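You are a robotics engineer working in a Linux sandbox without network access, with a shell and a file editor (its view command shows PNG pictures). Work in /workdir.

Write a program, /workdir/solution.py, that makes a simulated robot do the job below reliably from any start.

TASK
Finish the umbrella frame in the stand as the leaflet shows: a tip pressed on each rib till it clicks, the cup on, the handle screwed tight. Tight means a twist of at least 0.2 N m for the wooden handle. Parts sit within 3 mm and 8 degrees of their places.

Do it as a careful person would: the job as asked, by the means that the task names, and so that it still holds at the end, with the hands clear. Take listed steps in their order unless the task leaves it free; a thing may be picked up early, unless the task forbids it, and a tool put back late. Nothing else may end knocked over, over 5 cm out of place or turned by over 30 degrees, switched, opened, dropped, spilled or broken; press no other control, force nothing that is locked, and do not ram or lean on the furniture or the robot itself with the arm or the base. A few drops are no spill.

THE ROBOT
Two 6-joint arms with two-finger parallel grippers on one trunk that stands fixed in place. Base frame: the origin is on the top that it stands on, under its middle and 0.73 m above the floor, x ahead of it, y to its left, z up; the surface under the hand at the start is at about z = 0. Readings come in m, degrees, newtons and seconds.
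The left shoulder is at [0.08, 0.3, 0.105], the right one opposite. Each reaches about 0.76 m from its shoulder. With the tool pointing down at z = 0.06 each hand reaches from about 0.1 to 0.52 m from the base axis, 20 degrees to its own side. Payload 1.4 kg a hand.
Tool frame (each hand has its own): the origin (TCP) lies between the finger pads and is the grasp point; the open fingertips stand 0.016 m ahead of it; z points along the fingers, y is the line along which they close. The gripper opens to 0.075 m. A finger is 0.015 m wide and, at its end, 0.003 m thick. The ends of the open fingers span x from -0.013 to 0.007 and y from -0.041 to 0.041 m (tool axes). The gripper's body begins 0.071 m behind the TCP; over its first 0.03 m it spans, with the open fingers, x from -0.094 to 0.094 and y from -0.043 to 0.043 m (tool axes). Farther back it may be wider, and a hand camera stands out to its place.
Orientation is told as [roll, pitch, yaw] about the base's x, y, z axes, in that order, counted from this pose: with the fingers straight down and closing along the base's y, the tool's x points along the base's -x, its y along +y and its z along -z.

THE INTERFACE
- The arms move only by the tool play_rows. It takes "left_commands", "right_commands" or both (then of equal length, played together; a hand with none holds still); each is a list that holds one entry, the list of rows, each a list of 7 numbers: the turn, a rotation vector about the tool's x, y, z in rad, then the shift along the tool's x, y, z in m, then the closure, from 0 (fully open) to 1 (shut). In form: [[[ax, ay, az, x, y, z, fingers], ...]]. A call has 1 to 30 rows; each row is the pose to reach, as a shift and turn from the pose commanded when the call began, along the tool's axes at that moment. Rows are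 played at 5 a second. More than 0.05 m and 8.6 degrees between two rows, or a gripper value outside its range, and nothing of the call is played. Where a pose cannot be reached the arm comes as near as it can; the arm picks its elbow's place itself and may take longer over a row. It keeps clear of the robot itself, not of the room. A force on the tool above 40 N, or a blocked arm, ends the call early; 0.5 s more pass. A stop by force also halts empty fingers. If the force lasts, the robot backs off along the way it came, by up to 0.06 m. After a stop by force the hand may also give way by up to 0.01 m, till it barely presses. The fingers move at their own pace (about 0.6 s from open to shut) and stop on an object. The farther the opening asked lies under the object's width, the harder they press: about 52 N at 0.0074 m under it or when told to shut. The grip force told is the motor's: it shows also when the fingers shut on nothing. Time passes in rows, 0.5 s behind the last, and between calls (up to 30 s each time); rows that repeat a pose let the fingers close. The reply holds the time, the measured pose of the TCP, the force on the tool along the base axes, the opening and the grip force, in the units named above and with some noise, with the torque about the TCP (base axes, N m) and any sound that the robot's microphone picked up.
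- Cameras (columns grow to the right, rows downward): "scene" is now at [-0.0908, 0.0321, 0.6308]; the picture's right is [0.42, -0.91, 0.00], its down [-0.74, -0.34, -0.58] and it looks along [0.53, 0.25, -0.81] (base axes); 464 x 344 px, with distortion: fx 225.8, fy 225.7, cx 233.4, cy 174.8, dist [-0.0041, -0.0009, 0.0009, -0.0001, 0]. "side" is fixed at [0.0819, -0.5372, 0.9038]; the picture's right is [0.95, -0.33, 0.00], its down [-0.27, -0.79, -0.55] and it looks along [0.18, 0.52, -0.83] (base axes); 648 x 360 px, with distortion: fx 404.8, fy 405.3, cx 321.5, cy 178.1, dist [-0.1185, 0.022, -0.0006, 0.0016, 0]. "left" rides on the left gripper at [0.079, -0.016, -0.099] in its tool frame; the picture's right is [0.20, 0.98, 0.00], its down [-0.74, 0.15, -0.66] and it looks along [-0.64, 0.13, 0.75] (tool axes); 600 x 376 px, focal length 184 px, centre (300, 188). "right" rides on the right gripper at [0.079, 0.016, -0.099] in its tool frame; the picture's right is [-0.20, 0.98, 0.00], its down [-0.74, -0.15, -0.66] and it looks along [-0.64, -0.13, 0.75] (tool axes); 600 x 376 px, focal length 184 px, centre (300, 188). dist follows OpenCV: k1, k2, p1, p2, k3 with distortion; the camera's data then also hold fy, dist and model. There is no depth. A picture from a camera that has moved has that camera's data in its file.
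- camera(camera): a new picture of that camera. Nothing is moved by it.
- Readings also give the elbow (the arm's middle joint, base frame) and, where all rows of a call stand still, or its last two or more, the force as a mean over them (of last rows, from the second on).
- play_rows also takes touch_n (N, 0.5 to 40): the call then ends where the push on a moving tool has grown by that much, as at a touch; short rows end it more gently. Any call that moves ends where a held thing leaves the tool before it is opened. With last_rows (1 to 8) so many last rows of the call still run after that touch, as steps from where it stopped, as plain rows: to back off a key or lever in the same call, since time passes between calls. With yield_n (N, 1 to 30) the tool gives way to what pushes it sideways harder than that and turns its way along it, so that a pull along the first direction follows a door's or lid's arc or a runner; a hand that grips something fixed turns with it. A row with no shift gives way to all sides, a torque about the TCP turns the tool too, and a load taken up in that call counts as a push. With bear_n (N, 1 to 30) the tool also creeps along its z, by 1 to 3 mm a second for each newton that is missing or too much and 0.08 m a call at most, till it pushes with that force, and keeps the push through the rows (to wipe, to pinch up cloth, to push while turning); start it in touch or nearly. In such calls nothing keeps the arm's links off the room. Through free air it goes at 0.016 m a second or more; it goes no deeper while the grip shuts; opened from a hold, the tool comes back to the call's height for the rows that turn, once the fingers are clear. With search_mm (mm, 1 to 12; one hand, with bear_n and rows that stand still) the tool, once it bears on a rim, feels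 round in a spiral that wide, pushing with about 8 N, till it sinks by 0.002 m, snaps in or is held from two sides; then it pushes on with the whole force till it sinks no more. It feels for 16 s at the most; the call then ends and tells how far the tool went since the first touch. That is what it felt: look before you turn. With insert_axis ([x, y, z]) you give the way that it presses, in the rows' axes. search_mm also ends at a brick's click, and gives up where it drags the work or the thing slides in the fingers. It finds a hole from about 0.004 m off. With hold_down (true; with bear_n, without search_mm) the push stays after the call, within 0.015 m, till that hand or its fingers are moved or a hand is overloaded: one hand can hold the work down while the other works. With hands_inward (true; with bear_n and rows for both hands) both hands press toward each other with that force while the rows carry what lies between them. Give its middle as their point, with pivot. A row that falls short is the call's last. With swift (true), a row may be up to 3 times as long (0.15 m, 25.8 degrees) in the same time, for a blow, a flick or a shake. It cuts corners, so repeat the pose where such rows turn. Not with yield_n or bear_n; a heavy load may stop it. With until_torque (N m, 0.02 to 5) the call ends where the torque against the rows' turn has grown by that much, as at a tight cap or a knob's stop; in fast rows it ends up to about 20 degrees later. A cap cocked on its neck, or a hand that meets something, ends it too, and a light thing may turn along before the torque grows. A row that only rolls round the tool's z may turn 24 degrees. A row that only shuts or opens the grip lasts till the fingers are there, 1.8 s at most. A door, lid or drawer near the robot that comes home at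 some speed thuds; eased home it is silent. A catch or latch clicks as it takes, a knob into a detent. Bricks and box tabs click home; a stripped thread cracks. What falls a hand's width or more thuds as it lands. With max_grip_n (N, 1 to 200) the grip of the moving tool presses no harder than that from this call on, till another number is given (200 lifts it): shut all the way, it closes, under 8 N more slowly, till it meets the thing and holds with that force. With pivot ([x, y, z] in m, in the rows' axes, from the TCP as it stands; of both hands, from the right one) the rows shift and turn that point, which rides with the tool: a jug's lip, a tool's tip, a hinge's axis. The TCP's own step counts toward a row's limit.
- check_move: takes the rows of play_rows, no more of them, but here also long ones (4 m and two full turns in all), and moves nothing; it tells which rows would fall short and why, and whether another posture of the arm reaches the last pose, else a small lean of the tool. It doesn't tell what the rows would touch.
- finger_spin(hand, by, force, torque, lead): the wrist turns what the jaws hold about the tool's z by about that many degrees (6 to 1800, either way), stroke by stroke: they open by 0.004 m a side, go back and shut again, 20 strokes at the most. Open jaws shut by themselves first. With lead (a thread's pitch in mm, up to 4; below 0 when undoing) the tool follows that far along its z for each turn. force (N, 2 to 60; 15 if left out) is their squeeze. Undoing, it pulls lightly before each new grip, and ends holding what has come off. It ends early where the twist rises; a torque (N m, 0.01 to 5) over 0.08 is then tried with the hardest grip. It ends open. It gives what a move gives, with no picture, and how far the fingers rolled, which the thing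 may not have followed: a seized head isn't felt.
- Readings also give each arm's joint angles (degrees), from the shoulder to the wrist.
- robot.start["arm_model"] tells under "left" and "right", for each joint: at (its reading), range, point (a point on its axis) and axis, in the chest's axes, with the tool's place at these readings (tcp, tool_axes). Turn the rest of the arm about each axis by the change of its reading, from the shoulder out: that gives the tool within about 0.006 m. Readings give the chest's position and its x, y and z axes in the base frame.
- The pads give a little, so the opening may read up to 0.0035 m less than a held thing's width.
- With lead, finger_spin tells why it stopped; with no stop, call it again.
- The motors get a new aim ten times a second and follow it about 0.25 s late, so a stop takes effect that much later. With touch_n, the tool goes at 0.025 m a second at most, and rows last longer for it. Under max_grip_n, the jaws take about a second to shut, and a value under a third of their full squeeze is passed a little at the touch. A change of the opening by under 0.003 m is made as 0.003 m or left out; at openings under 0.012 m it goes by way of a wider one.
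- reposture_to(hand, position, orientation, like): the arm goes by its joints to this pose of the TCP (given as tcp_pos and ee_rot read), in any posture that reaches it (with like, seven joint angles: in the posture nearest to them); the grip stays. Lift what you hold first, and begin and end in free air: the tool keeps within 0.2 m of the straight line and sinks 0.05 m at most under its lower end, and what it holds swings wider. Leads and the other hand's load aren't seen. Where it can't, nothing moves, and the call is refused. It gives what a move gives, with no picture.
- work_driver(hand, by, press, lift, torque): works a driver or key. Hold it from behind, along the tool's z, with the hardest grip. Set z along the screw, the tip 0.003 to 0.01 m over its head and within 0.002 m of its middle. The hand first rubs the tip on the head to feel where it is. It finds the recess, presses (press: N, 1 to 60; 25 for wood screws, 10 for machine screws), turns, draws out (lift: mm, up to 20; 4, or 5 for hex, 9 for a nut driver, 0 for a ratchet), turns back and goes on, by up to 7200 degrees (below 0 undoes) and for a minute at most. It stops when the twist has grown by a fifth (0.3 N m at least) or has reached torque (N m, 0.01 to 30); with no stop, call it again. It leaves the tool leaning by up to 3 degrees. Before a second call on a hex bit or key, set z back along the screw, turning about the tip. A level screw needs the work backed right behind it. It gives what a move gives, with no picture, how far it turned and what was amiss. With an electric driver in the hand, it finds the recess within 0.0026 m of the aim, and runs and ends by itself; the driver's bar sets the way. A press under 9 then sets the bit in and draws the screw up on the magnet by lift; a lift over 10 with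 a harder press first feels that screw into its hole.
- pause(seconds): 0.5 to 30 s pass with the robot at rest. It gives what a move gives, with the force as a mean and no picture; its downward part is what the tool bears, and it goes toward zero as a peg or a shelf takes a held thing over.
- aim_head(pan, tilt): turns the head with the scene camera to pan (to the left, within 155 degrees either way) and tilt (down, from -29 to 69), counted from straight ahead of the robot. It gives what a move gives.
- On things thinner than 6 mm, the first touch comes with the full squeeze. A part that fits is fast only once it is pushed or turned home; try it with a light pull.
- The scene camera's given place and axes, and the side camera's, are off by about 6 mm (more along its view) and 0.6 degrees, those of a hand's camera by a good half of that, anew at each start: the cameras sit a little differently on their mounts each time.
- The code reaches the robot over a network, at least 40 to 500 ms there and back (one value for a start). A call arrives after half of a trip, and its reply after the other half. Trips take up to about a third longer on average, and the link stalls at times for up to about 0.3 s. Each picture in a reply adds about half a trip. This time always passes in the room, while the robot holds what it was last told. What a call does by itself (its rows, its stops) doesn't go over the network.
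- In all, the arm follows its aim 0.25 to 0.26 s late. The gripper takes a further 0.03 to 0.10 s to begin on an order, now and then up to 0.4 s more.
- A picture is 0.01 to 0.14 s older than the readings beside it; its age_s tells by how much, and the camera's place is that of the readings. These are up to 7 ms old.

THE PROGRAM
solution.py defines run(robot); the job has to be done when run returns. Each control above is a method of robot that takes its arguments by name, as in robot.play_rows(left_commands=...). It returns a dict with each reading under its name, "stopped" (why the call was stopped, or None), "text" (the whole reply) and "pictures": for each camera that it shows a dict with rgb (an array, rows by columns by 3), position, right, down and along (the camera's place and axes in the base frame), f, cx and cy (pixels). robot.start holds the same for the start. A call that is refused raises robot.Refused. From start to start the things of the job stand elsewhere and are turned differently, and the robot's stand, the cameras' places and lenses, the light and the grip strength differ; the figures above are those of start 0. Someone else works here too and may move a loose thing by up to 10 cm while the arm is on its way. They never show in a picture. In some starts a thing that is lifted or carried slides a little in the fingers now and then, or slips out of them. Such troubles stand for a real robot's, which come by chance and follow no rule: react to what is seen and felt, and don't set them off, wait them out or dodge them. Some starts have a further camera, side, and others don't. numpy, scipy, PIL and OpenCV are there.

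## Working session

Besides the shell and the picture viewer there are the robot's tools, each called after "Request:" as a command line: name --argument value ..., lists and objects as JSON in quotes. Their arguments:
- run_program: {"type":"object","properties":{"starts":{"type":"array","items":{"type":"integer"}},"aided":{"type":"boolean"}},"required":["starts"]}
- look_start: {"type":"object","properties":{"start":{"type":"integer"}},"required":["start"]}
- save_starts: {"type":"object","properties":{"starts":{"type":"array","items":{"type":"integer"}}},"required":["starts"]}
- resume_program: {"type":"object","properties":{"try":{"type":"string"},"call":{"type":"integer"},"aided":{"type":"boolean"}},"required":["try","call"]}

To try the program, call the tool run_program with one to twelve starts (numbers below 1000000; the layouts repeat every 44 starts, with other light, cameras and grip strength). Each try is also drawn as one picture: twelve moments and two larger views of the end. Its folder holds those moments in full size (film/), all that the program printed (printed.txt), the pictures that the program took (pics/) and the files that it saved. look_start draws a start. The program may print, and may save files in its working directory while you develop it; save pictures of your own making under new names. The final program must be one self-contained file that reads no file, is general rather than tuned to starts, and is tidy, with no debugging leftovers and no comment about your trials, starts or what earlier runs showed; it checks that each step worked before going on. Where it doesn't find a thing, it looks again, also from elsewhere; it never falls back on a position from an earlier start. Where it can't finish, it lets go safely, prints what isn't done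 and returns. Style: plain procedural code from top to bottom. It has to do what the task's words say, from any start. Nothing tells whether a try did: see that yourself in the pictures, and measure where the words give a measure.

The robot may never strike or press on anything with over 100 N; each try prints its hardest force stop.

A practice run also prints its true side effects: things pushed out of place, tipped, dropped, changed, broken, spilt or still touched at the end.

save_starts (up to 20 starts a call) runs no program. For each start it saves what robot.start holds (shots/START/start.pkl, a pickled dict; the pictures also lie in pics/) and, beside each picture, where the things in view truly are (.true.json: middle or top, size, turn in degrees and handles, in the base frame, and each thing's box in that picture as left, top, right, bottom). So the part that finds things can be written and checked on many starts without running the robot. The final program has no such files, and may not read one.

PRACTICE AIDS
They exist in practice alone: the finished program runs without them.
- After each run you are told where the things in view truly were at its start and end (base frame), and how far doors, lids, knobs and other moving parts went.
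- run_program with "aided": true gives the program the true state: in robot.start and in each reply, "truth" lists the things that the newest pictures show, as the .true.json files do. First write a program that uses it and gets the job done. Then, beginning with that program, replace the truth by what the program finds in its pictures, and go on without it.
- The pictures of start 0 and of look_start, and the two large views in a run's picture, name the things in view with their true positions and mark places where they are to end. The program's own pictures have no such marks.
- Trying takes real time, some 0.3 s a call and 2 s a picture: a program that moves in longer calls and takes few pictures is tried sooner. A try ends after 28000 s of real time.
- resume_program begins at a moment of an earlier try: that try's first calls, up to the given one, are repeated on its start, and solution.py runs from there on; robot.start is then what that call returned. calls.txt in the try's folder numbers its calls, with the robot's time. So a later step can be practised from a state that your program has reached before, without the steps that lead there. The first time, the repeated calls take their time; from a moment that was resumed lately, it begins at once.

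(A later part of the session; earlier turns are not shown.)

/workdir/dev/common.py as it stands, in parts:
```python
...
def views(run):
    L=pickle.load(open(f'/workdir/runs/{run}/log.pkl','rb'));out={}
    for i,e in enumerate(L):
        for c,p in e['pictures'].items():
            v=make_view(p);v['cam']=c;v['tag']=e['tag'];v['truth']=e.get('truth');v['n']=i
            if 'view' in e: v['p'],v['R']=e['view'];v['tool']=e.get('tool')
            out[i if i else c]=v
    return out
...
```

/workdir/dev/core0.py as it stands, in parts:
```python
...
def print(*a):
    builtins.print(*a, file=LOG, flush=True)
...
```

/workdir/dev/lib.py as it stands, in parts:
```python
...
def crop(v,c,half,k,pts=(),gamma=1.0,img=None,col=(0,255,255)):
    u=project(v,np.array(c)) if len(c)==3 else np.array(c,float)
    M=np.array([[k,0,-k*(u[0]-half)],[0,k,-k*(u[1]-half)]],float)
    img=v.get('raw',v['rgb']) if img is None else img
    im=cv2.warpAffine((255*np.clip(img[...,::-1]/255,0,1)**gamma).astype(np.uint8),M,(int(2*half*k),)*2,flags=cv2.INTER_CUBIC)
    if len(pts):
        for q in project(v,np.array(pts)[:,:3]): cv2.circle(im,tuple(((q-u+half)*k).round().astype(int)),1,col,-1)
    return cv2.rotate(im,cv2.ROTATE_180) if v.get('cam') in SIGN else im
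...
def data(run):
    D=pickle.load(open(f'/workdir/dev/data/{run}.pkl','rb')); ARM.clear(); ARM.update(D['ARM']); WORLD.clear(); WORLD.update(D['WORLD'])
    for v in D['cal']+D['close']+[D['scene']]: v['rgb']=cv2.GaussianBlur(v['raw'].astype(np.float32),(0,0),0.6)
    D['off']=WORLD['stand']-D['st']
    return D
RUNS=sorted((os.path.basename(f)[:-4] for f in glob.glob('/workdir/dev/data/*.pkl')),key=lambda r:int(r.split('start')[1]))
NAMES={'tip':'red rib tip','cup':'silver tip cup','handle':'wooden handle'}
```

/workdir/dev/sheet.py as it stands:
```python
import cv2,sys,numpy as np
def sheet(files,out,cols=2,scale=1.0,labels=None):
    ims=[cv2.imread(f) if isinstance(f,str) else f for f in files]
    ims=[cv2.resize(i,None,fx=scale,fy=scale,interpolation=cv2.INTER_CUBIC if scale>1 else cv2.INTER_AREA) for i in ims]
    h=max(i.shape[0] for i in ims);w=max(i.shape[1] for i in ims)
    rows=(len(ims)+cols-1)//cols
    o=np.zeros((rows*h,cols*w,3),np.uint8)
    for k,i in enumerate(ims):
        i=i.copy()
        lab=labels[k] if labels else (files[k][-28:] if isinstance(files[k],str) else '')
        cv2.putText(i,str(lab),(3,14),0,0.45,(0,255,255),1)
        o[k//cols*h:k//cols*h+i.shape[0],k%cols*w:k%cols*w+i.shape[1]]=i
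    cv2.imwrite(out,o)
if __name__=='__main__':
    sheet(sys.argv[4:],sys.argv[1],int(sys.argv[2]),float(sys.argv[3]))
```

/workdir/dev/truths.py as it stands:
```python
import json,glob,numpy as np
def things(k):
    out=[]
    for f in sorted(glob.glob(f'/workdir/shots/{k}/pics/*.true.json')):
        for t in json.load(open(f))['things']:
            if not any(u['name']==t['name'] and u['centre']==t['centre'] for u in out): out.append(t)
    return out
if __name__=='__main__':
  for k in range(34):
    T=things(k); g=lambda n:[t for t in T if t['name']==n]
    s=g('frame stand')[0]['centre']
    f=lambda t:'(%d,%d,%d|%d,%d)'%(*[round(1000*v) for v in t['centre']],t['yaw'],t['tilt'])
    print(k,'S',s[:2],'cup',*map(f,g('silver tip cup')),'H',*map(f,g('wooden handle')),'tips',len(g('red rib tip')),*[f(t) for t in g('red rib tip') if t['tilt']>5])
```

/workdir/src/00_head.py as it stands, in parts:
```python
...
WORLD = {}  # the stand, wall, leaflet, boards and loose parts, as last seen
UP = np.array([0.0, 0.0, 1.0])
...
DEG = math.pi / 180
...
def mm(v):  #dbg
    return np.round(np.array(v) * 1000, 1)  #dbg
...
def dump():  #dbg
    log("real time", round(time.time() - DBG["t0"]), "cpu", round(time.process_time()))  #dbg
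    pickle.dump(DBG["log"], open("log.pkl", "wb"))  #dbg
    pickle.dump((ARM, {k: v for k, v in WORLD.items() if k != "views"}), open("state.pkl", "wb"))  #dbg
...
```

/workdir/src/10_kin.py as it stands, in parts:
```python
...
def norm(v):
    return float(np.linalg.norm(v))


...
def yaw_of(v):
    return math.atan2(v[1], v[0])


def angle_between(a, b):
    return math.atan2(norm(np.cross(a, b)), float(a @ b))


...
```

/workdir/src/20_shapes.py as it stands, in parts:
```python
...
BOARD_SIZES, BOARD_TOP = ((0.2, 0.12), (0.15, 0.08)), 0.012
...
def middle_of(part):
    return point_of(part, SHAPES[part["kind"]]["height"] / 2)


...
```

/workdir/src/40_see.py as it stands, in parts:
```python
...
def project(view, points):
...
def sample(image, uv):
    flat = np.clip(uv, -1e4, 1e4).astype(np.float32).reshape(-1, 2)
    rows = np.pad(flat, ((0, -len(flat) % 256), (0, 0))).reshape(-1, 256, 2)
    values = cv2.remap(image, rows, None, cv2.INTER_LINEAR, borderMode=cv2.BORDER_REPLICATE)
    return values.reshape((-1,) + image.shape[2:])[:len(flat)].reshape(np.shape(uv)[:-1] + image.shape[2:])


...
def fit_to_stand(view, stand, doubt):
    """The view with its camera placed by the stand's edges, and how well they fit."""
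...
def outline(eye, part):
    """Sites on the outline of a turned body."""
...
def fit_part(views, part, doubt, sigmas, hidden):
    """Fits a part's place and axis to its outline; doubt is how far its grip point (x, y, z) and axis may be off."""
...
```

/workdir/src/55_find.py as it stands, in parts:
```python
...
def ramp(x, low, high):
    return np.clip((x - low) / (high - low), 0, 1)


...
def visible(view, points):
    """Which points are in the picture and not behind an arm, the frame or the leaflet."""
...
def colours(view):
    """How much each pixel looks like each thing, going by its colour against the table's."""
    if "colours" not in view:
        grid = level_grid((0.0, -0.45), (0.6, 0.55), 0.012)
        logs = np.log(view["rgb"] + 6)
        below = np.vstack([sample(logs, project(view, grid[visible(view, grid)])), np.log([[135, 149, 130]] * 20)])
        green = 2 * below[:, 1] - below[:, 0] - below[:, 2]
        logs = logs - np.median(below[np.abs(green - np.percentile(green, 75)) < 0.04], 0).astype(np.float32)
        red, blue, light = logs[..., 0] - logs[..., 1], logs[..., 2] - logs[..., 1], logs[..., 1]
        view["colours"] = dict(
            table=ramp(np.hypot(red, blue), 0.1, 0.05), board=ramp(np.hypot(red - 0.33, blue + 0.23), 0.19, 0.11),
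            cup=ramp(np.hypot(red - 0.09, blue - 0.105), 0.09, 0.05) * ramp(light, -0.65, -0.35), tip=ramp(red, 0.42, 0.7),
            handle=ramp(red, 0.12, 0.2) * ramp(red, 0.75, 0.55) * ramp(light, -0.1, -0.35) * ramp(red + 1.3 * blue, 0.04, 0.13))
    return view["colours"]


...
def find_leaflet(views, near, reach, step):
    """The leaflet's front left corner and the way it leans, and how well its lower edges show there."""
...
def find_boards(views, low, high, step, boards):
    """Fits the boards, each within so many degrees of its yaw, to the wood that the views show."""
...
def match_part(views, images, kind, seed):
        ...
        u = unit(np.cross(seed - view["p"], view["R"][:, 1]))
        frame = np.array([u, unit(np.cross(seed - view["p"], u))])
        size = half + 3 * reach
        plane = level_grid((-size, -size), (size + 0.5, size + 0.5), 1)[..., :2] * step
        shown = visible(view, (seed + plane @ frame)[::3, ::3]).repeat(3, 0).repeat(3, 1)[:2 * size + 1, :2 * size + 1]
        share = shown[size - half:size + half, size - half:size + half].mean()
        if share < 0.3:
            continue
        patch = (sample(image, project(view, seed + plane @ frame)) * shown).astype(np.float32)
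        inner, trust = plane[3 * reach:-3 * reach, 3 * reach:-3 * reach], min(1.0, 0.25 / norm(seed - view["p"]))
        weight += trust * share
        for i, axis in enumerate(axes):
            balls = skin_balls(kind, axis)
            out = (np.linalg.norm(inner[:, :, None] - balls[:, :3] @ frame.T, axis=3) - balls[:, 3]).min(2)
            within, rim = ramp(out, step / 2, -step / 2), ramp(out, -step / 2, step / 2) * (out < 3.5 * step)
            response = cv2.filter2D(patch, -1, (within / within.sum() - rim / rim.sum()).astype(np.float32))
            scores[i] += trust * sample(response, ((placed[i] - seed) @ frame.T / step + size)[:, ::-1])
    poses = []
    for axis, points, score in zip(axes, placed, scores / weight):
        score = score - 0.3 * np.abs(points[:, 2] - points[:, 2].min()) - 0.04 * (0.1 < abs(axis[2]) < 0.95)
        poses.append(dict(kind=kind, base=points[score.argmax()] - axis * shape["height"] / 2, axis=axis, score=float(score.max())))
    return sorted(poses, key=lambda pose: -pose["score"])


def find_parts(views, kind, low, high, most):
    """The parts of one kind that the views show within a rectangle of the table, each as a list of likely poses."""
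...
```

View /workdir/dev/a.png

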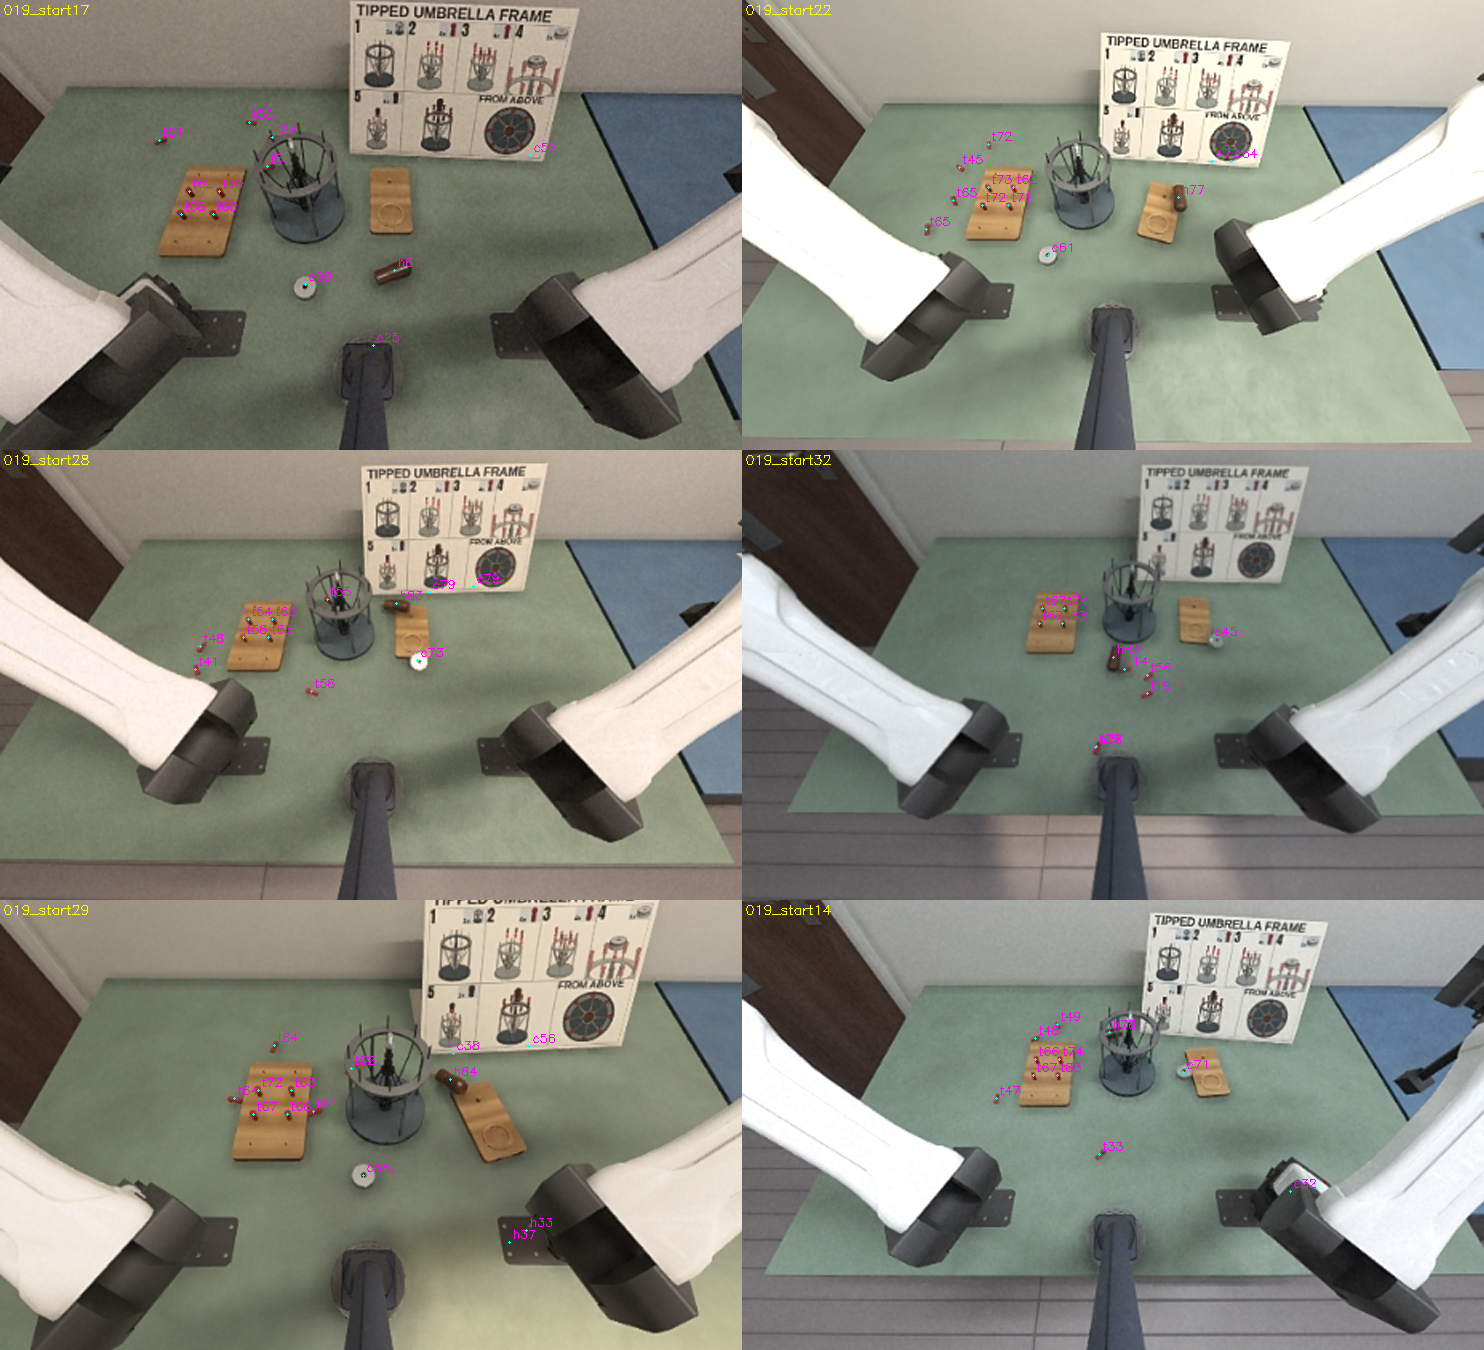

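```bash
cd /workdir; python3 - <<'E'
p='/workdir/src/55_find.py'; t=open(p).read()
t=t.replace('''patch = (sample(image, project(view, seed + plane @ frame)) * shown).astype(np.float32)''','''patch = sample(image, project(view, seed + plane @ frame))''')
t=t.replace('''            response = cv2.filter2D(patch, -1, (within / within.sum() - rim / rim.sum()).astype(np.float32))
''','''            response = cv2.filter2D(patch * shown, -1, within / within.sum()) - cv2.filter2D(patch, -1, rim / rim.sum())
''')
t=t.replace("tip=ramp(red, 0.42, 0.7),","\n            tip=ramp(red + 0.6 * blue, 0.33, 0.62),").replace("-0.35), \n","-0.35),\n")
t+='''

def refine(views, poses):
    """The best of a part's likely poses once their outlines are fitted to close views."""
    tried = [poses[0]] + [next((p for p in poses if p["axis"] @ poses[0]["axis"] < -0.8), poses[1])]
    fits = [fit_part(views, pose, (0.005, 0.005, 0.004, 0.25), (4, 3, 2, 1.5, 1, 1), lambda view, points: ~visible(view, points)) for pose in tried]
    log("      refine", poses[0]["kind"], [(round(p["score"], 2), np.round(s, 2)) for p, s in fits])  #dbg
    part, scores = max(fits, key=lambda fit: np.mean(fit[1] or [0]) + fit[0]["score"])
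    return dict(part, fit=float(np.mean(scores or [0])))
'''
open(p,'w').write(t)
E
cat > dev/u11.py <<'E'
exec(open('/workdir/dev/lib.py').read())
LOG=[]
def log(*a): LOG.append(a)
out=[]
for run in RUNS:
    D=data(run); T=D['T']
    sc,s=fit_to_stand(D['scene'],WORLD['stand'],(0.007,0.011))
    WORLD['leaflet']=find_leaflet([sc],WORLD['stand']+[0.13,-0.05,0],0.12,0.005)[0]
    WORLD['boards']=find_boards([sc]+D['cal'],(0.0,-0.5),(WORLD['wall'],0.55),0.003,[(s,np.radians(np.arange(-90,90,2))) for s in BOARD_SIZES])
    C=D['close']
    for i in range(len(C)-1):
        a,b=C[i],C[i+1]
        if a['target'][0]!=b['target'][0] or norm(a['target'][1]-b['target'][1])>1e-4 or a['target'][0] not in sys.argv[1:]: continue
        kind,c=a['target']; c=c+D['off']; t0=time.time()
        F=find_parts([a,b],kind,c[:2]-0.05,c[:2]+0.05,3)
        if not F: print(run,kind,mm(c),'NONE'); continue
        poses=min(F,key=lambda f:norm(middle_of(f[0])-c)); part=refine([a,b],poses)
        t=min((t for t in T if t['name']==NAMES[kind]),key=lambda t:norm(t['centre']+D['off']-c))
        print(run,kind,a['cam'],mm(c).round(),'err',mm(middle_of(part)-c),'yaw %d tilt %d'%(yaw_of(part['axis'])/DEG,angle_between(part['axis'],UP)/DEG),'true',t['yaw'],t['tilt'],[(s,x.tolist()) for s,x in LOG[-1][2]],round(time.time()-t0,1))
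        out.append((run,i,part))
pickle.dump(out,open('dev/fits.pkl','wb'))
E
python3 dev/u11.py cup handle
```

```text
018_start0 cup right [195. -97.   8.] err [-2.2  2.1  1.7] yaw -140 tilt 4 true 77.0 0 [(0.78, [0.16, 0.29]), (0.66, [0.15, 0.29])] 0.1
018_start0 handle left [409.  24.  15.] err [-5.7 -7.9 -2.3] yaw -1 tilt 80 true 144.0 87 [(0.59, [0.13, 0.37]), (0.59, [0.18, 0.16])] 0.2
019_start1 handle right [ 183. -130.   15.] err [-1.7 -0.5  2. ] yaw -166 tilt 88 true 14.0 87 [(0.66, [0.33, 0.22]), (0.61, [0.11, 0.09])] 0.2
019_start1 cup right [117. -55.   8.] err [ 0.5 -1.6  4.3] yaw -94 tilt 0 true 147.0 0 [(0.77, [0.34, 0.37]), (0.68, [0.31, 0.32])] 0.1
018_start2 handle right [ 470. -227.   24.] err [-2.3  5.1 -4.5] yaw -33 tilt 95 true -49.0 111 [(0.74, [0.2, 0.23]), (0.73, [0.12, 0.14])] 0.4
018_start2 cup left [254.  73.   8.] err [-3.  -0.2  1.4] yaw 125 tilt 1 true -88.0 0 [(0.79, [0.39, 0.3]), (0.7, [0.39, 0.29])] 0.1
019_start4 cup right [ 252. -194.    8.] err [ 2.8 -1.2 -1.8] yaw -177 tilt 3 true -122.0 0 [(0.75, [0.36, 0.25]), (0.66, [0.16, 0.17])] 0.1
019_start4 handle right [ 364. -189.   27.] err [ 0.8  1.5 -1.6] yaw -21 tilt 81 true 164.0 87 [(0.7, [0.29, 0.23]), (0.68, [0.16, 0.13])] 0.6
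019_start9 cup right [ 292. -255.   16.] err [ 2.5 -0.9 -1.9] yaw -89 tilt 25 true -101.0 29 [(0.72, [0.3, 0.34]), (0.66, [0.3, 0.35])] 0.1
019_start9 handle right [ 204. -197.   15.] err [-0.8 -0.4  1.4] yaw 49 tilt 80 true 139.0 87 [(0.68, [0.29, 0.23]), (0.67, [0.16, 0.15])] 0.2
019_start12 handle right [444. -58.  15.] err [-3.4 -2.2  1. ] yaw 83 tilt 91 true -99.0 87 [(0.52, [0.19, 0.17]), (0.51, [0.18, 0.11])] 0.2
019_start12 cup left [193.  88.   8.] err [-1.7 -0.8 -0.5] yaw 119 tilt 1 true 60.0 0 [(0.78, [0.48, 0.31]), (0.68, [0.48, 0.32])] 0.1
019_start14 cup right [ 385. -174.   14.] err [-4.7 -1.4  0.8] yaw 91 tilt 18 true 129.0 20 [(0.61, [0.18, 0.22]), (0.54, [0.13, 0.13])] 0.1
019_start14 handle left [517.  14.  15.] err [-1.4 -2.2 -2.9] yaw 112 tilt 90 true -68.0 87 [(0.4, [0.4, 0.02]), (0.39, [0.18, 0.04])] 0.4
019_start17 handle right [162. -42.  15.] err [-3.9 -1.5  2.1] yaw -68 tilt 88 true 111.0 87 [(0.75, [0.21, 0.3]), (0.7, [0.12, 0.16])] 0.2
019_start17 cup left [135. 107.   8.] err [-0.9 -1.7 -0.2] yaw 164 tilt 5 true 29.0 0 [(0.78, [0.31, 0.24]), (0.67, [0.32, 0.25])] 0.1
019_start21 cup right [ 251. -154.   15.] err [-2.9 -0.9  3.4] yaw -169 tilt 41 true -28.0 26 [(0.69, [0.61, 0.23]), (0.69, [0.46, 0.26])] 0.1
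019_start21 handle right [364. -70.  15.] err [-5.  -2.  -0.3] yaw 34 tilt 87 true 115.0 87 [(0.75, [0.26, 0.22]), (0.74, [0.21, 0.19])] 0.3
019_start22 handle right [ 288. -154.   27.] err [-1.3 -1.2 -2.2] yaw 179 tilt 90 true -3.0 87 [(0.82, [0.33, 0.34]), (0.78, [0.2, 0.18])] 0.3
019_start22 cup right [153. 139.   8.] err [ 0.8  5.8 -0.6] yaw -104 tilt 6 true 129.0 0 [(0.68, [0.37, 0.32]), (0.56, [0.31, 0.29])] 0.1
019_start28 cup right [ 259. -100.   15.] err [-1.9 -0.2  1.1] yaw 176 tilt 24 true -21.0 24 [(0.66, [0.33, 0.4]), (0.65, [0.35, 0.39])] 0.1
019_start28 handle right [411. -57.  26.] err [ 6.8  4.  -2.6] yaw -93 tilt 80 true 131.0 82 [(0.73, [0.11, 0.16]), (0.71, [0.14, 0.08])] 0.3
019_start29 handle right [ 340. -156.   24.] err [-7.8  3.2 -1.8] yaw 161 tilt 91 true 42.0 68 [(0.74, [0.1, 0.16]), (0.69, [0.14, 0.16])] 0.6
019_start29 cup left [162.   7.   8.] err [-4.1  0.8  1.8] yaw -15 tilt 1 true -140.0 0 [(0.62, [0.44, 0.12]), (0.61, [0.1, 0.09])] 0.1
019_start32 cup right [ 320. -243.   15.] err [-2.9 -1.3 -0.1] yaw -125 tilt 20 true -12.0 24 [(0.75, [0.35, 0.44]), (0.74, [0.34, 0.44])] 0.1
019_start32 handle left [268.   8.  15.] err [11.2 -4.9 -2.1] yaw 165 tilt 83 true -10.0 87 [(0.56, [0.19, 0.13]), (0.54, [0.1, 0.1])] 0.6
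```

```bash
cd /workdir; cat > dev/u12.py <<'E'
exec(open('/workdir/dev/lib.py').read())
F=pickle.load(open('dev/fits.pkl','rb')); ims=[];labs=[];last=None
for run,i,part in [f for f in F if f[2]['kind']==sys.argv[1]][int(sys.argv[2]):int(sys.argv[3])]:
    if run!=last: D=data(run); last=run
    for v in D['close'][i:i+2]:
        h=48 if part['kind']!='tip' else 24
        ims.append(crop(v,middle_of(part),h,156//h,outline(v['p'],part),gamma=0.7));labs.append(run)
sheet(ims,'dev/a.png',6,1,labs)
E
python3 dev/u12.py handle 0 12
```

```text
(no output)
```

```bash
cd /workdir && wc -l src/* && cat src/00_head.py src/10_kin.py src/20_shapes.py
```

```text
   49 src/00_head.py
  165 src/10_kin.py
  166 src/20_shapes.py
  212 src/30_move.py
  236 src/40_see.py
   46 src/45_look.py
   69 src/50_begin.py
  194 src/55_find.py
 1137 total
"""Finishes the umbrella frame: eight tips pressed on the ribs, the cup on the stud, the handle screwed tight.

The stand serves as the measuring frame: each arm is calibrated on pictures of it, and while one hand
brings a part the other hand's camera watches from the side. Lengths are in metres, angles in radians.
"""
import itertools
import math
import pickle, builtins, time  #dbg

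import cv2
import numpy as np
from scipy.optimize import least_squares
from scipy.sparse.csgraph import dijkstra
from scipy.spatial.distance import cdist
from scipy.spatial.transform import Rotation

LINK = {}   # the robot and its last readings
ARM = {}    # for each side: commanded pose, opening, calibration, camera mount, what it holds
WORLD = {}  # the stand, wall, leaflet, boards and loose parts, as last seen

UP = np.array([0.0, 0.0, 1.0])
SIGN = {"left": 1.0, "right": -1.0}
OTHER = {"left": "right", "right": "left"}
DEG = math.pi / 180
RANDOM = np.random.default_rng(0)
np.set_printoptions(precision=4, suppress=True, linewidth=200)  #dbg
DBG = {"log": [], "file": None, "t0": time.time()}  #dbg
def log(*a):  #dbg
    if DBG["file"] is None: DBG["file"] = open("log.txt", "w")  #dbg
    builtins.print("[%d %.0fs]" % (len(DBG["log"]) - 1, LINK.get("reply", {}).get("t", 0)), *a, file=DBG["file"], flush=True)  #dbg
def mm(v):  #dbg
    return np.round(np.array(v) * 1000, 1)  #dbg
def note(tag, r):  #dbg
    import copy  #dbg
    d = {k: v for k, v in r.items() if k != "pictures"}  #dbg
    d["tag"] = tag  #dbg
    d["state"] = pickle.dumps((ARM, {k: v for k, v in WORLD.items() if k != "views"}))  #dbg
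    d["pictures"] = {c: dict(p) for c, p in r.get("pictures", {}).items()}  #dbg
    if "truth" in r: DBG["truth"] = r["truth"]  #dbg
    DBG["log"].append(d)  #dbg
def dump():  #dbg
    log("real time", round(time.time() - DBG["t0"]), "cpu", round(time.process_time()))  #dbg
    pickle.dump(DBG["log"], open("log.pkl", "wb"))  #dbg
    pickle.dump((ARM, {k: v for k, v in WORLD.items() if k != "views"}), open("state.pkl", "wb"))  #dbg
def truth(name, near):  #dbg
    ts = [t for t in DBG.get("truth", []) if name in t["name"] and "board" not in t["name"] and "leaflet" not in t["name"] and (name == "cup" or "cup" not in t["name"])]  #dbg
    if not ts: return None  #dbg
    t = min(ts, key=lambda t: np.linalg.norm(np.array(t["centre"]) - near))  #dbg
    return t["centre"], t["yaw"], t["tilt"]  #dbg


# ---------------------------------------------------------------- rotations and kinematics

DOWN_POSE = np.diag([-1.0, 1.0, -1.0])
BASE_X, BASE_Y, SHOULDER_OUT, SHOULDER_Z = 0.06, 0.3, 0.02, 0.105
UPPER, FORE, FORE_BEND, WRIST = 0.264, 0.2522, 13.76 * DEG, 0.0739
TCP_FROM_WRIST = np.array([0.044, 0.0, 0.1663])
LIMITS = np.radians([[-148, 173], [-88, 118], [2, 175], [-88, 88], [2, 178], [-118, 118]])
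STIFFNESS = np.array([80.0, 80, 80, 10, 10, 10])
FRICTION_LAG = np.radians([0.45, 0.85, 1.05, 1.1, 0.8, 0.8])
BACKLASH = np.radians([0.2, 0.06, 0.06, 0.06, 0.05, 0.05])
CAL_SIGMA = np.r_[np.radians([1, 1, 1.5, 2.5, 2.5, 3]), 0.02, 0.02, 0.005, [0.001] * 3]


def rot(v):
    return cv2.Rodrigues(np.asarray(v, float))[0]


def rotvec(R):
    return Rotation.from_matrix(R).as_rotvec()


def rx(a):
    c, s = math.cos(a), math.sin(a)
    return np.array([[1, 0, 0], [0, c, -s], [0, s, c]])


def ry(a):
    c, s = math.cos(a), math.sin(a)
    return np.array([[c, 0, s], [0, 1, 0], [-s, 0, c]])


def rz(a):
    c, s = math.cos(a), math.sin(a)
    return np.array([[c, -s, 0], [s, c, 0], [0, 0, 1]])


def norm(v):
    return float(np.linalg.norm(v))


def unit(v):
    return np.asarray(v, float) / (norm(v) + 1e-12)


def heading(yaw):
    return np.array([math.cos(yaw), math.sin(yaw), 0.0])


def yaw_of(v):
    return math.atan2(v[1], v[0])


def angle_between(a, b):
    return math.atan2(norm(np.cross(a, b)), float(a @ b))


def turn_onto(a, b):
    """The least rotation that takes direction a to direction b."""
    return rot(unit(np.cross(a, b)) * angle_between(a, b))


def tool_axes(yaw, lean):
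    """Tool axes with level jaws and the fingers leaning from straight down toward the heading yaw."""
    return rz(yaw) @ ry(-lean) @ DOWN_POSE


def arm_base(side):
    return np.array([BASE_X, SIGN[side] * BASE_Y, 0.0])


def chain(side, q):
    """Shoulder, elbow, wrist, the crossing of the last two axes, the fifth axis, the TCP and the tool's axes."""
    s = SIGN[side]
    R = rz(-s * q[0])
    shoulder = arm_base(side) + UP * SHOULDER_Z + R[:, 0] * SHOULDER_OUT
    elbow = shoulder + (R @ ry(q[1]))[:, 2] * UPPER
    wrist = elbow + (R @ ry(q[1] + q[2] - FORE_BEND))[:, 2] * FORE
    R = R @ ry(q[1] + q[2] + q[3])
    cross = wrist + R[:, 2] * WRIST
    axes = R @ rx(-s * (q[4] - math.pi / 2)) @ rz(-s * q[5])
    return shoulder, elbow, wrist, cross, R[:, 0], cross + axes @ TCP_FROM_WRIST, axes


def fk(side, q):
    return chain(side, q)[5:]


def ik(side, p, R):
    s = SIGN[side]
    w = p - R @ TCP_FROM_WRIST - arm_base(side) - UP * SHOULDER_Z
    M = rz(-yaw_of(w)) @ R
    pitch = math.atan2(M[0, 2], M[2, 2]) % (2 * math.pi)
    u = math.hypot(w[0], w[1]) - SHOULDER_OUT - WRIST * math.sin(pitch)
    v = w[2] - WRIST * math.cos(pitch)
    c = (u * u + v * v - UPPER ** 2 - FORE ** 2) / (2 * UPPER * FORE)
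    if abs(c) > 1:
        return None
    bend = math.acos(c)
    q2 = math.atan2(u, v) - math.atan2(FORE * math.sin(bend), UPPER + FORE * c)
    q3 = bend + FORE_BEND
    q5 = math.pi / 2 + s * math.asin(max(-1.0, min(1.0, M[1, 2])))
    return np.array([-s * yaw_of(w), q2, q3, pitch - q2 - q3, q5, -s * math.atan2(M[1, 0], M[1, 1])])


def slack(q):
    """How far the joints are from their ends, from a stretched elbow and from the wrist's dead point."""
    if q is None:
        return -1.0
    return float(min((q - LIMITS[:, 0]).min(), (LIMITS[:, 1] - q).min(), q[2] - 30 * DEG, 72 * DEG - abs(q[4] - math.pi / 2)))


def jacobian(side, q, point):
    """Shift of a point of the tool, and turn of the tool, for each joint's turn."""
    p, R = fk(side, q)
    steps = [fk(side, q + d) for d in np.eye(6) * 1e-6]
    return np.array([np.r_[p2 - p + (R2 - R) @ point, rotvec(R2 @ R.T)] for p2, R2 in steps]).T / 1e-6


def true_pose(side, q, cal=None):
    """Where the tool truly is at these joint readings: with joint, base and tool offsets."""
    cal = ARM[side]["cal"] if cal is None else cal
    p, R = fk(side, q + cal[:6])
    return p + cal[6:9] + R @ cal[9:], R


def joints_for(side, p, R):
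    cal = ARM[side]["cal"]
    q = ik(side, p - cal[6:9] - R @ cal[9:], R)
    return None if q is None else q - cal[:6]


def read_pose(side):
    reply = LINK["reply"]
    turn = Rotation.from_euler("xyz", reply[side + "_ee_rot"], degrees=True).as_matrix()
    return np.array(reply[side + "_tcp_pos"], float), turn @ DOWN_POSE


def commanded(side):
    return ik(side, *ARM[side]["command"])


def joints_now(side):
    q = ik(side, *read_pose(side))
    return q - BACKLASH * np.tanh((commanded(side) - q) / 0.004)


def tool(side):
    return true_pose(side, joints_now(side))


def start_error(side, cal):
    return true_pose(side, ARM[side]["first"], cal)[0] - fk(side, ARM[side]["first"])[0]


def calibrate(side):
    """Fits the arm's offsets to the tool poses that its camera has measured; the readings are right at the start pose."""
    def misfit(cal):
        rows = []
        for q, p, R in ARM[side]["seen"][-14:]:
            pm, Rm = true_pose(side, q, cal)
            rows.append(np.r_[(pm - p) / 0.001, rotvec(Rm @ R.T) / 0.006])
        return np.r_[np.ravel(rows), cal / CAL_SIGMA, start_error(side, cal) / WORLD["doubt"]]
    ARM[side]["cal"] = least_squares(misfit, ARM[side]["cal"], loss="soft_l1", f_scale=1.5, x_scale=CAL_SIGMA, max_nfev=15).x


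# ---------------------------------------------------------------- the things' shapes

# The stand, about the middle of its foot.
FOOT_R, FOOT_H = 0.072, 0.014
RING_OUT, RING_IN, RING_TOP, RING_BOTTOM = 0.0667, 0.0528, 0.1567, 0.1512
RIB_CIRCLE, RIB_R, RIB_TOP = 0.06, 0.0013, 0.185
POST_CIRCLE, POST_R = 0.063, 0.0028
SHAFT_R, COLLAR_TOP, STUD_TOP = 0.0037, 0.19, 0.21

# The parts are turned bodies. Heights count along the axis from the end that goes onto the frame.
# walls: (height, radius) to (height, radius), number of points; rims: height, radius, the way it faces;
# ball: height, radius; grip: height and width where the fingers take it; fill: balls (height, radius) that fill it.
SHAPES = {
    "tip": dict(height=0.027, walls=[(0.0005, 0.0043, 0.011, 0.0043, 7), (0.0128, 0.0041, 0.015, 0.0036, 2)],
                rims=[(0.0, 0.0043, -1)], ball=(0.0212, 0.0057), grip=(0.0212, 0.0114),
                fill=[(0.003, 0.0046), (0.008, 0.0046), (0.013, 0.0046), (0.0212, 0.0058)], seat=0.173),
    "cup": dict(height=0.016, walls=[(0.002, 0.019, 0.013, 0.019, 4)],
                rims=[(0.0, 0.019, -1), (0.016, 0.018, 1)], ball=None, grip=(0.009, 0.038),
                fill=[(0.008, 0.02)], seat=0.175),
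    "handle": dict(height=0.062, walls=[(0.002, 0.0135, 0.024, 0.0135, 5), (0.028, 0.0138, 0.046, 0.016, 5)],
                   rims=[(0.0, 0.0135, -1)], ball=(0.047, 0.0158), grip=(0.04, 0.031),
                   fill=[(0.01, 0.0138), (0.018, 0.0138), (0.027, 0.014), (0.037, 0.0152), (0.047, 0.016)], seat=0.191),
}
BOARD_SIZES, BOARD_TOP = ((0.2, 0.12), (0.15, 0.08)), 0.012
LEAFLET_WIDTH, LEAFLET_DEPTH, LEAFLET_HEIGHT, LEAFLET_LEAN = 0.42, 0.2, 0.268, 26 * DEG


def finger_balls():
    """Balls (x, y beyond the pad, z, radius) that fill a finger, in tool axes."""
    balls = []
    for z, thick in ((0.0145, 0.003), (0.009, 0.0036), (0.002, 0.0046), (-0.006, 0.006), (-0.015, 0.008),
                     (-0.026, 0.013), (-0.04, 0.02), (-0.055, 0.024)):
        front, back = 0.0065 - thick / 2, -0.002 - (0.0145 - z) * 1.02 + 0.6 * (thick - 0.003) * (z > -0.05)
        balls += [(x, thick / 2, z, thick / 2) for x in np.linspace(front, back, 2 + int((front - back) / 0.013))]
    return np.array(balls)


FINGER = finger_balls()
FINGER_END = np.array([[0.006, 0.0, 0.016], [-0.003, 0.0, 0.016]])
PALM = np.array([(x, y, -0.074, 0.017) for x in (-0.081, -0.044, -0.007) for y in (-0.035, 0, 0.035)]
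                + [(-0.044, 0, z, 0.036) for z in (-0.105, -0.135, -0.17)]
                + [(x, 0.016 * x / 0.08, -0.113 + 0.07 * x, 0.009) for x in (0.0, 0.016, 0.032, 0.048, 0.064)]
                + [(0.087, y, -0.106, 0.018) for y in (0.008, 0.024)])
HAND_BALLS = 2 * len(FINGER) + len(PALM)


def rib_top(k):
    return WORLD["stand"] + RIB_CIRCLE * heading(k * math.pi / 4) + UP * RIB_TOP


def part_balls(kind, base, axis):
    fill = np.array(SHAPES[kind]["fill"])
    return np.c_[base + fill[:, :1] * axis, fill[:, 1]]


def point_of(part, height):
    return part["base"] + height * part["axis"]


def middle_of(part):
    return point_of(part, SHAPES[part["kind"]]["height"] / 2)


def arm_balls(side, q, opening, held=None):
    """Balls (x, y, z, radius) that fill an arm: the fingers, the hand, the links, and last what it holds."""
    cal = ARM[side]["cal"]
    shoulder, elbow, wrist, cross, fifth, tcp, R = chain(side, q + cal[:6])
    finger = FINGER + [0, opening / 2, 0, 0]
    hand = np.vstack([finger, finger * [1, -1, 1, 1], PALM * [1, -SIGN[side], 1, 1]])
    knuckle = elbow - 0.06 * (rz(-SIGN[side] * q[0]) @ ry(q[1] + q[2]))[:, 0]
    t = np.linspace(0, 1, 6)[:, None]
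    links = np.vstack([cross - 0.062 * fifth, (wrist + cross) / 2, wrist + t * (knuckle - wrist), elbow + t * (shoulder - elbow)])
    balls = [np.c_[tcp + (hand[:, :3] + cal[9:]) @ R.T + cal[6:9], hand[:, 3]], np.c_[links + cal[6:9], np.full(len(links), 0.048)]]
    if held:
        balls.append(part_balls(held["kind"], tcp + cal[6:9] + R @ (held["base"] + cal[9:]), R @ held["axis"]))
    return np.vstack(balls)


def solid(normals, points):
    """A convex solid as 14 planes (outward normal, offset)."""
    planes = [np.r_[n, n @ p] for n, p in zip(normals, points)]
    return np.array(planes + planes[:1] * (14 - len(planes)))


def block(centre, yaw, length, width, top):
    a, b = heading(yaw), heading(yaw + math.pi / 2)
    return solid([a, -a, b, -b, UP], [centre + a * length / 2, centre - a * length / 2, centre + b * width / 2, centre - b * width / 2, UP * top])


def drum(centre, radius, top):
    sides = [heading(k * 2 * math.pi / 13) for k in range(13)]
    return solid(sides + [UP], [centre + radius * n for n in sides] + [UP * top])


def leaflet_solid():
    corner, yaw = WORLD["leaflet"]
    back, along = heading(yaw), heading(yaw - math.pi / 2)
    face = -back * math.cos(LEAFLET_LEAN) + UP * math.sin(LEAFLET_LEAN)
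    return solid([face, back, -along, along, UP],
                 [corner, corner + back * LEAFLET_DEPTH, corner, corner + along * LEAFLET_WIDTH, UP * LEAFLET_HEIGHT])


def support_under(points):
    """The height of the table, a board or the stand's foot under points."""
    height = FOOT_H * (np.linalg.norm((points - WORLD["stand"])[..., :2], axis=-1) < FOOT_R)
    for board in WORLD["boards"]:
        local = (points - board["centre"]) @ rz(board["yaw"])
        height = np.maximum(height, BOARD_TOP * (np.abs(local[..., :2]) < np.array(board["size"]) / 2).all(-1))
    return height


def frame_balls(skip=None):
    """The ribs, the stud and what is already on them; skip names a rib's number or "stud"."""
    balls = []
    for k in range(8):
        if k != skip:
            balls.append([(*(rib_top(k) - UP * d), 0.002) for d in (0.002, 0.008, 0.014, 0.02)])
            if k in WORLD["tipped"]:
                balls.append(part_balls("tip", rib_top(k) + UP * (SHAPES["tip"]["seat"] - RIB_TOP), UP))
    if skip != "stud":
        balls.append([(*(WORLD["stand"] + UP * z), r) for z, r in ((0.166, 0.008), (0.183, 0.009), (0.196, 0.005), (0.206, 0.005))])
        balls += [part_balls(kind, WORLD["stand"] + UP * SHAPES[kind]["seat"], UP) for kind in WORLD["on stud"]]
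    return np.vstack(balls)


def obstacles(side, skip=None, floor=None, other_arm=True):
    """What this arm has to keep clear of, as solids and balls; without skip, and without solids no higher than floor."""
    solids = [(0.0, solid([UP], [0 * UP])), (1.0, drum(np.zeros(3), 0.07, 0.09))]
    for s in SIGN:
        solids += [(1.0, drum(arm_base(s), 0.04, 0.07)), (0.011, block(arm_base(s), 0.0, 0.072, 0.2, 0.011))]
    balls = [[(-0.005 - 0.2 * z, 0.0, z, 0.05) for z in np.arange(0.08, 0.66, 0.05)]]
    if "stand" in WORLD:
        solids += [(FOOT_H, drum(WORLD["stand"], FOOT_R, FOOT_H)), (1.0, drum(WORLD["stand"], RING_OUT, RING_TOP))]
        solids += [(1.0, leaflet_solid()), (1.0, solid([heading(math.pi)], [heading(0) * WORLD["wall"]]))]
        solids += [(BOARD_TOP, block(b["centre"], b["yaw"], *b["size"], BOARD_TOP)) for b in WORLD["boards"]]
        balls += [board_pegs(b) for b in WORLD["boards"]] + [frame_balls(skip)]
        balls += [part_balls(p["kind"], p["base"], p["axis"]) for p in WORLD["parts"] if p is not skip]
    if other_arm:
        arm = arm_balls(OTHER[side], joints_now(OTHER[side]), ARM[OTHER[side]]["opening"])
        balls.append(np.vstack([arm[:2 * len(FINGER):4], arm[2 * len(FINGER):]]) + [0, 0, 0, 0.02])
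    return np.array([s for top, s in solids if floor is None or top > floor + 0.002]), np.vstack(balls)


def board_pegs(board):
    if board["size"] == BOARD_SIZES[0]:
        spots = [(x, y, 0.018, 0.002) for x in (-0.075, -0.025, 0.025, 0.075) for y in (-0.03, 0.03)]
    else:
        spots = [(0.04, 0.0, 0.019, 0.006)]
    return np.array([(*(board["centre"] + rz(board["yaw"]) @ s[:3]), s[3]) for s in spots])


def gaps(balls, room):
    """Each ball's distance from the nearest obstacle."""
    solids, others = room
    to_solids = (balls[:, :3] @ solids[..., :3].reshape(-1, 3).T - solids[..., 3].ravel()).reshape(len(balls), len(solids), -1)
    to_balls = cdist(balls[:, :3], others[:, :3]) - others[:, 3]
    return np.minimum(to_solids.max(2).min(1), to_balls.min(1)) - balls[:, 3]


def clearance(side, q, opening, room, held=None):
    balls = arm_balls(side, q, opening, held)
    hand, upper_arm = balls[:HAND_BALLS], balls[HAND_BALLS + 9:HAND_BALLS + 14]
    own = (cdist(hand[:, :3], upper_arm[:, :3]).min(1) - hand[:, 3]).min() - 0.045
    return min(float(gaps(np.delete(balls, [HAND_BALLS + 12, HAND_BALLS + 13], 0), room).min()), own)
```

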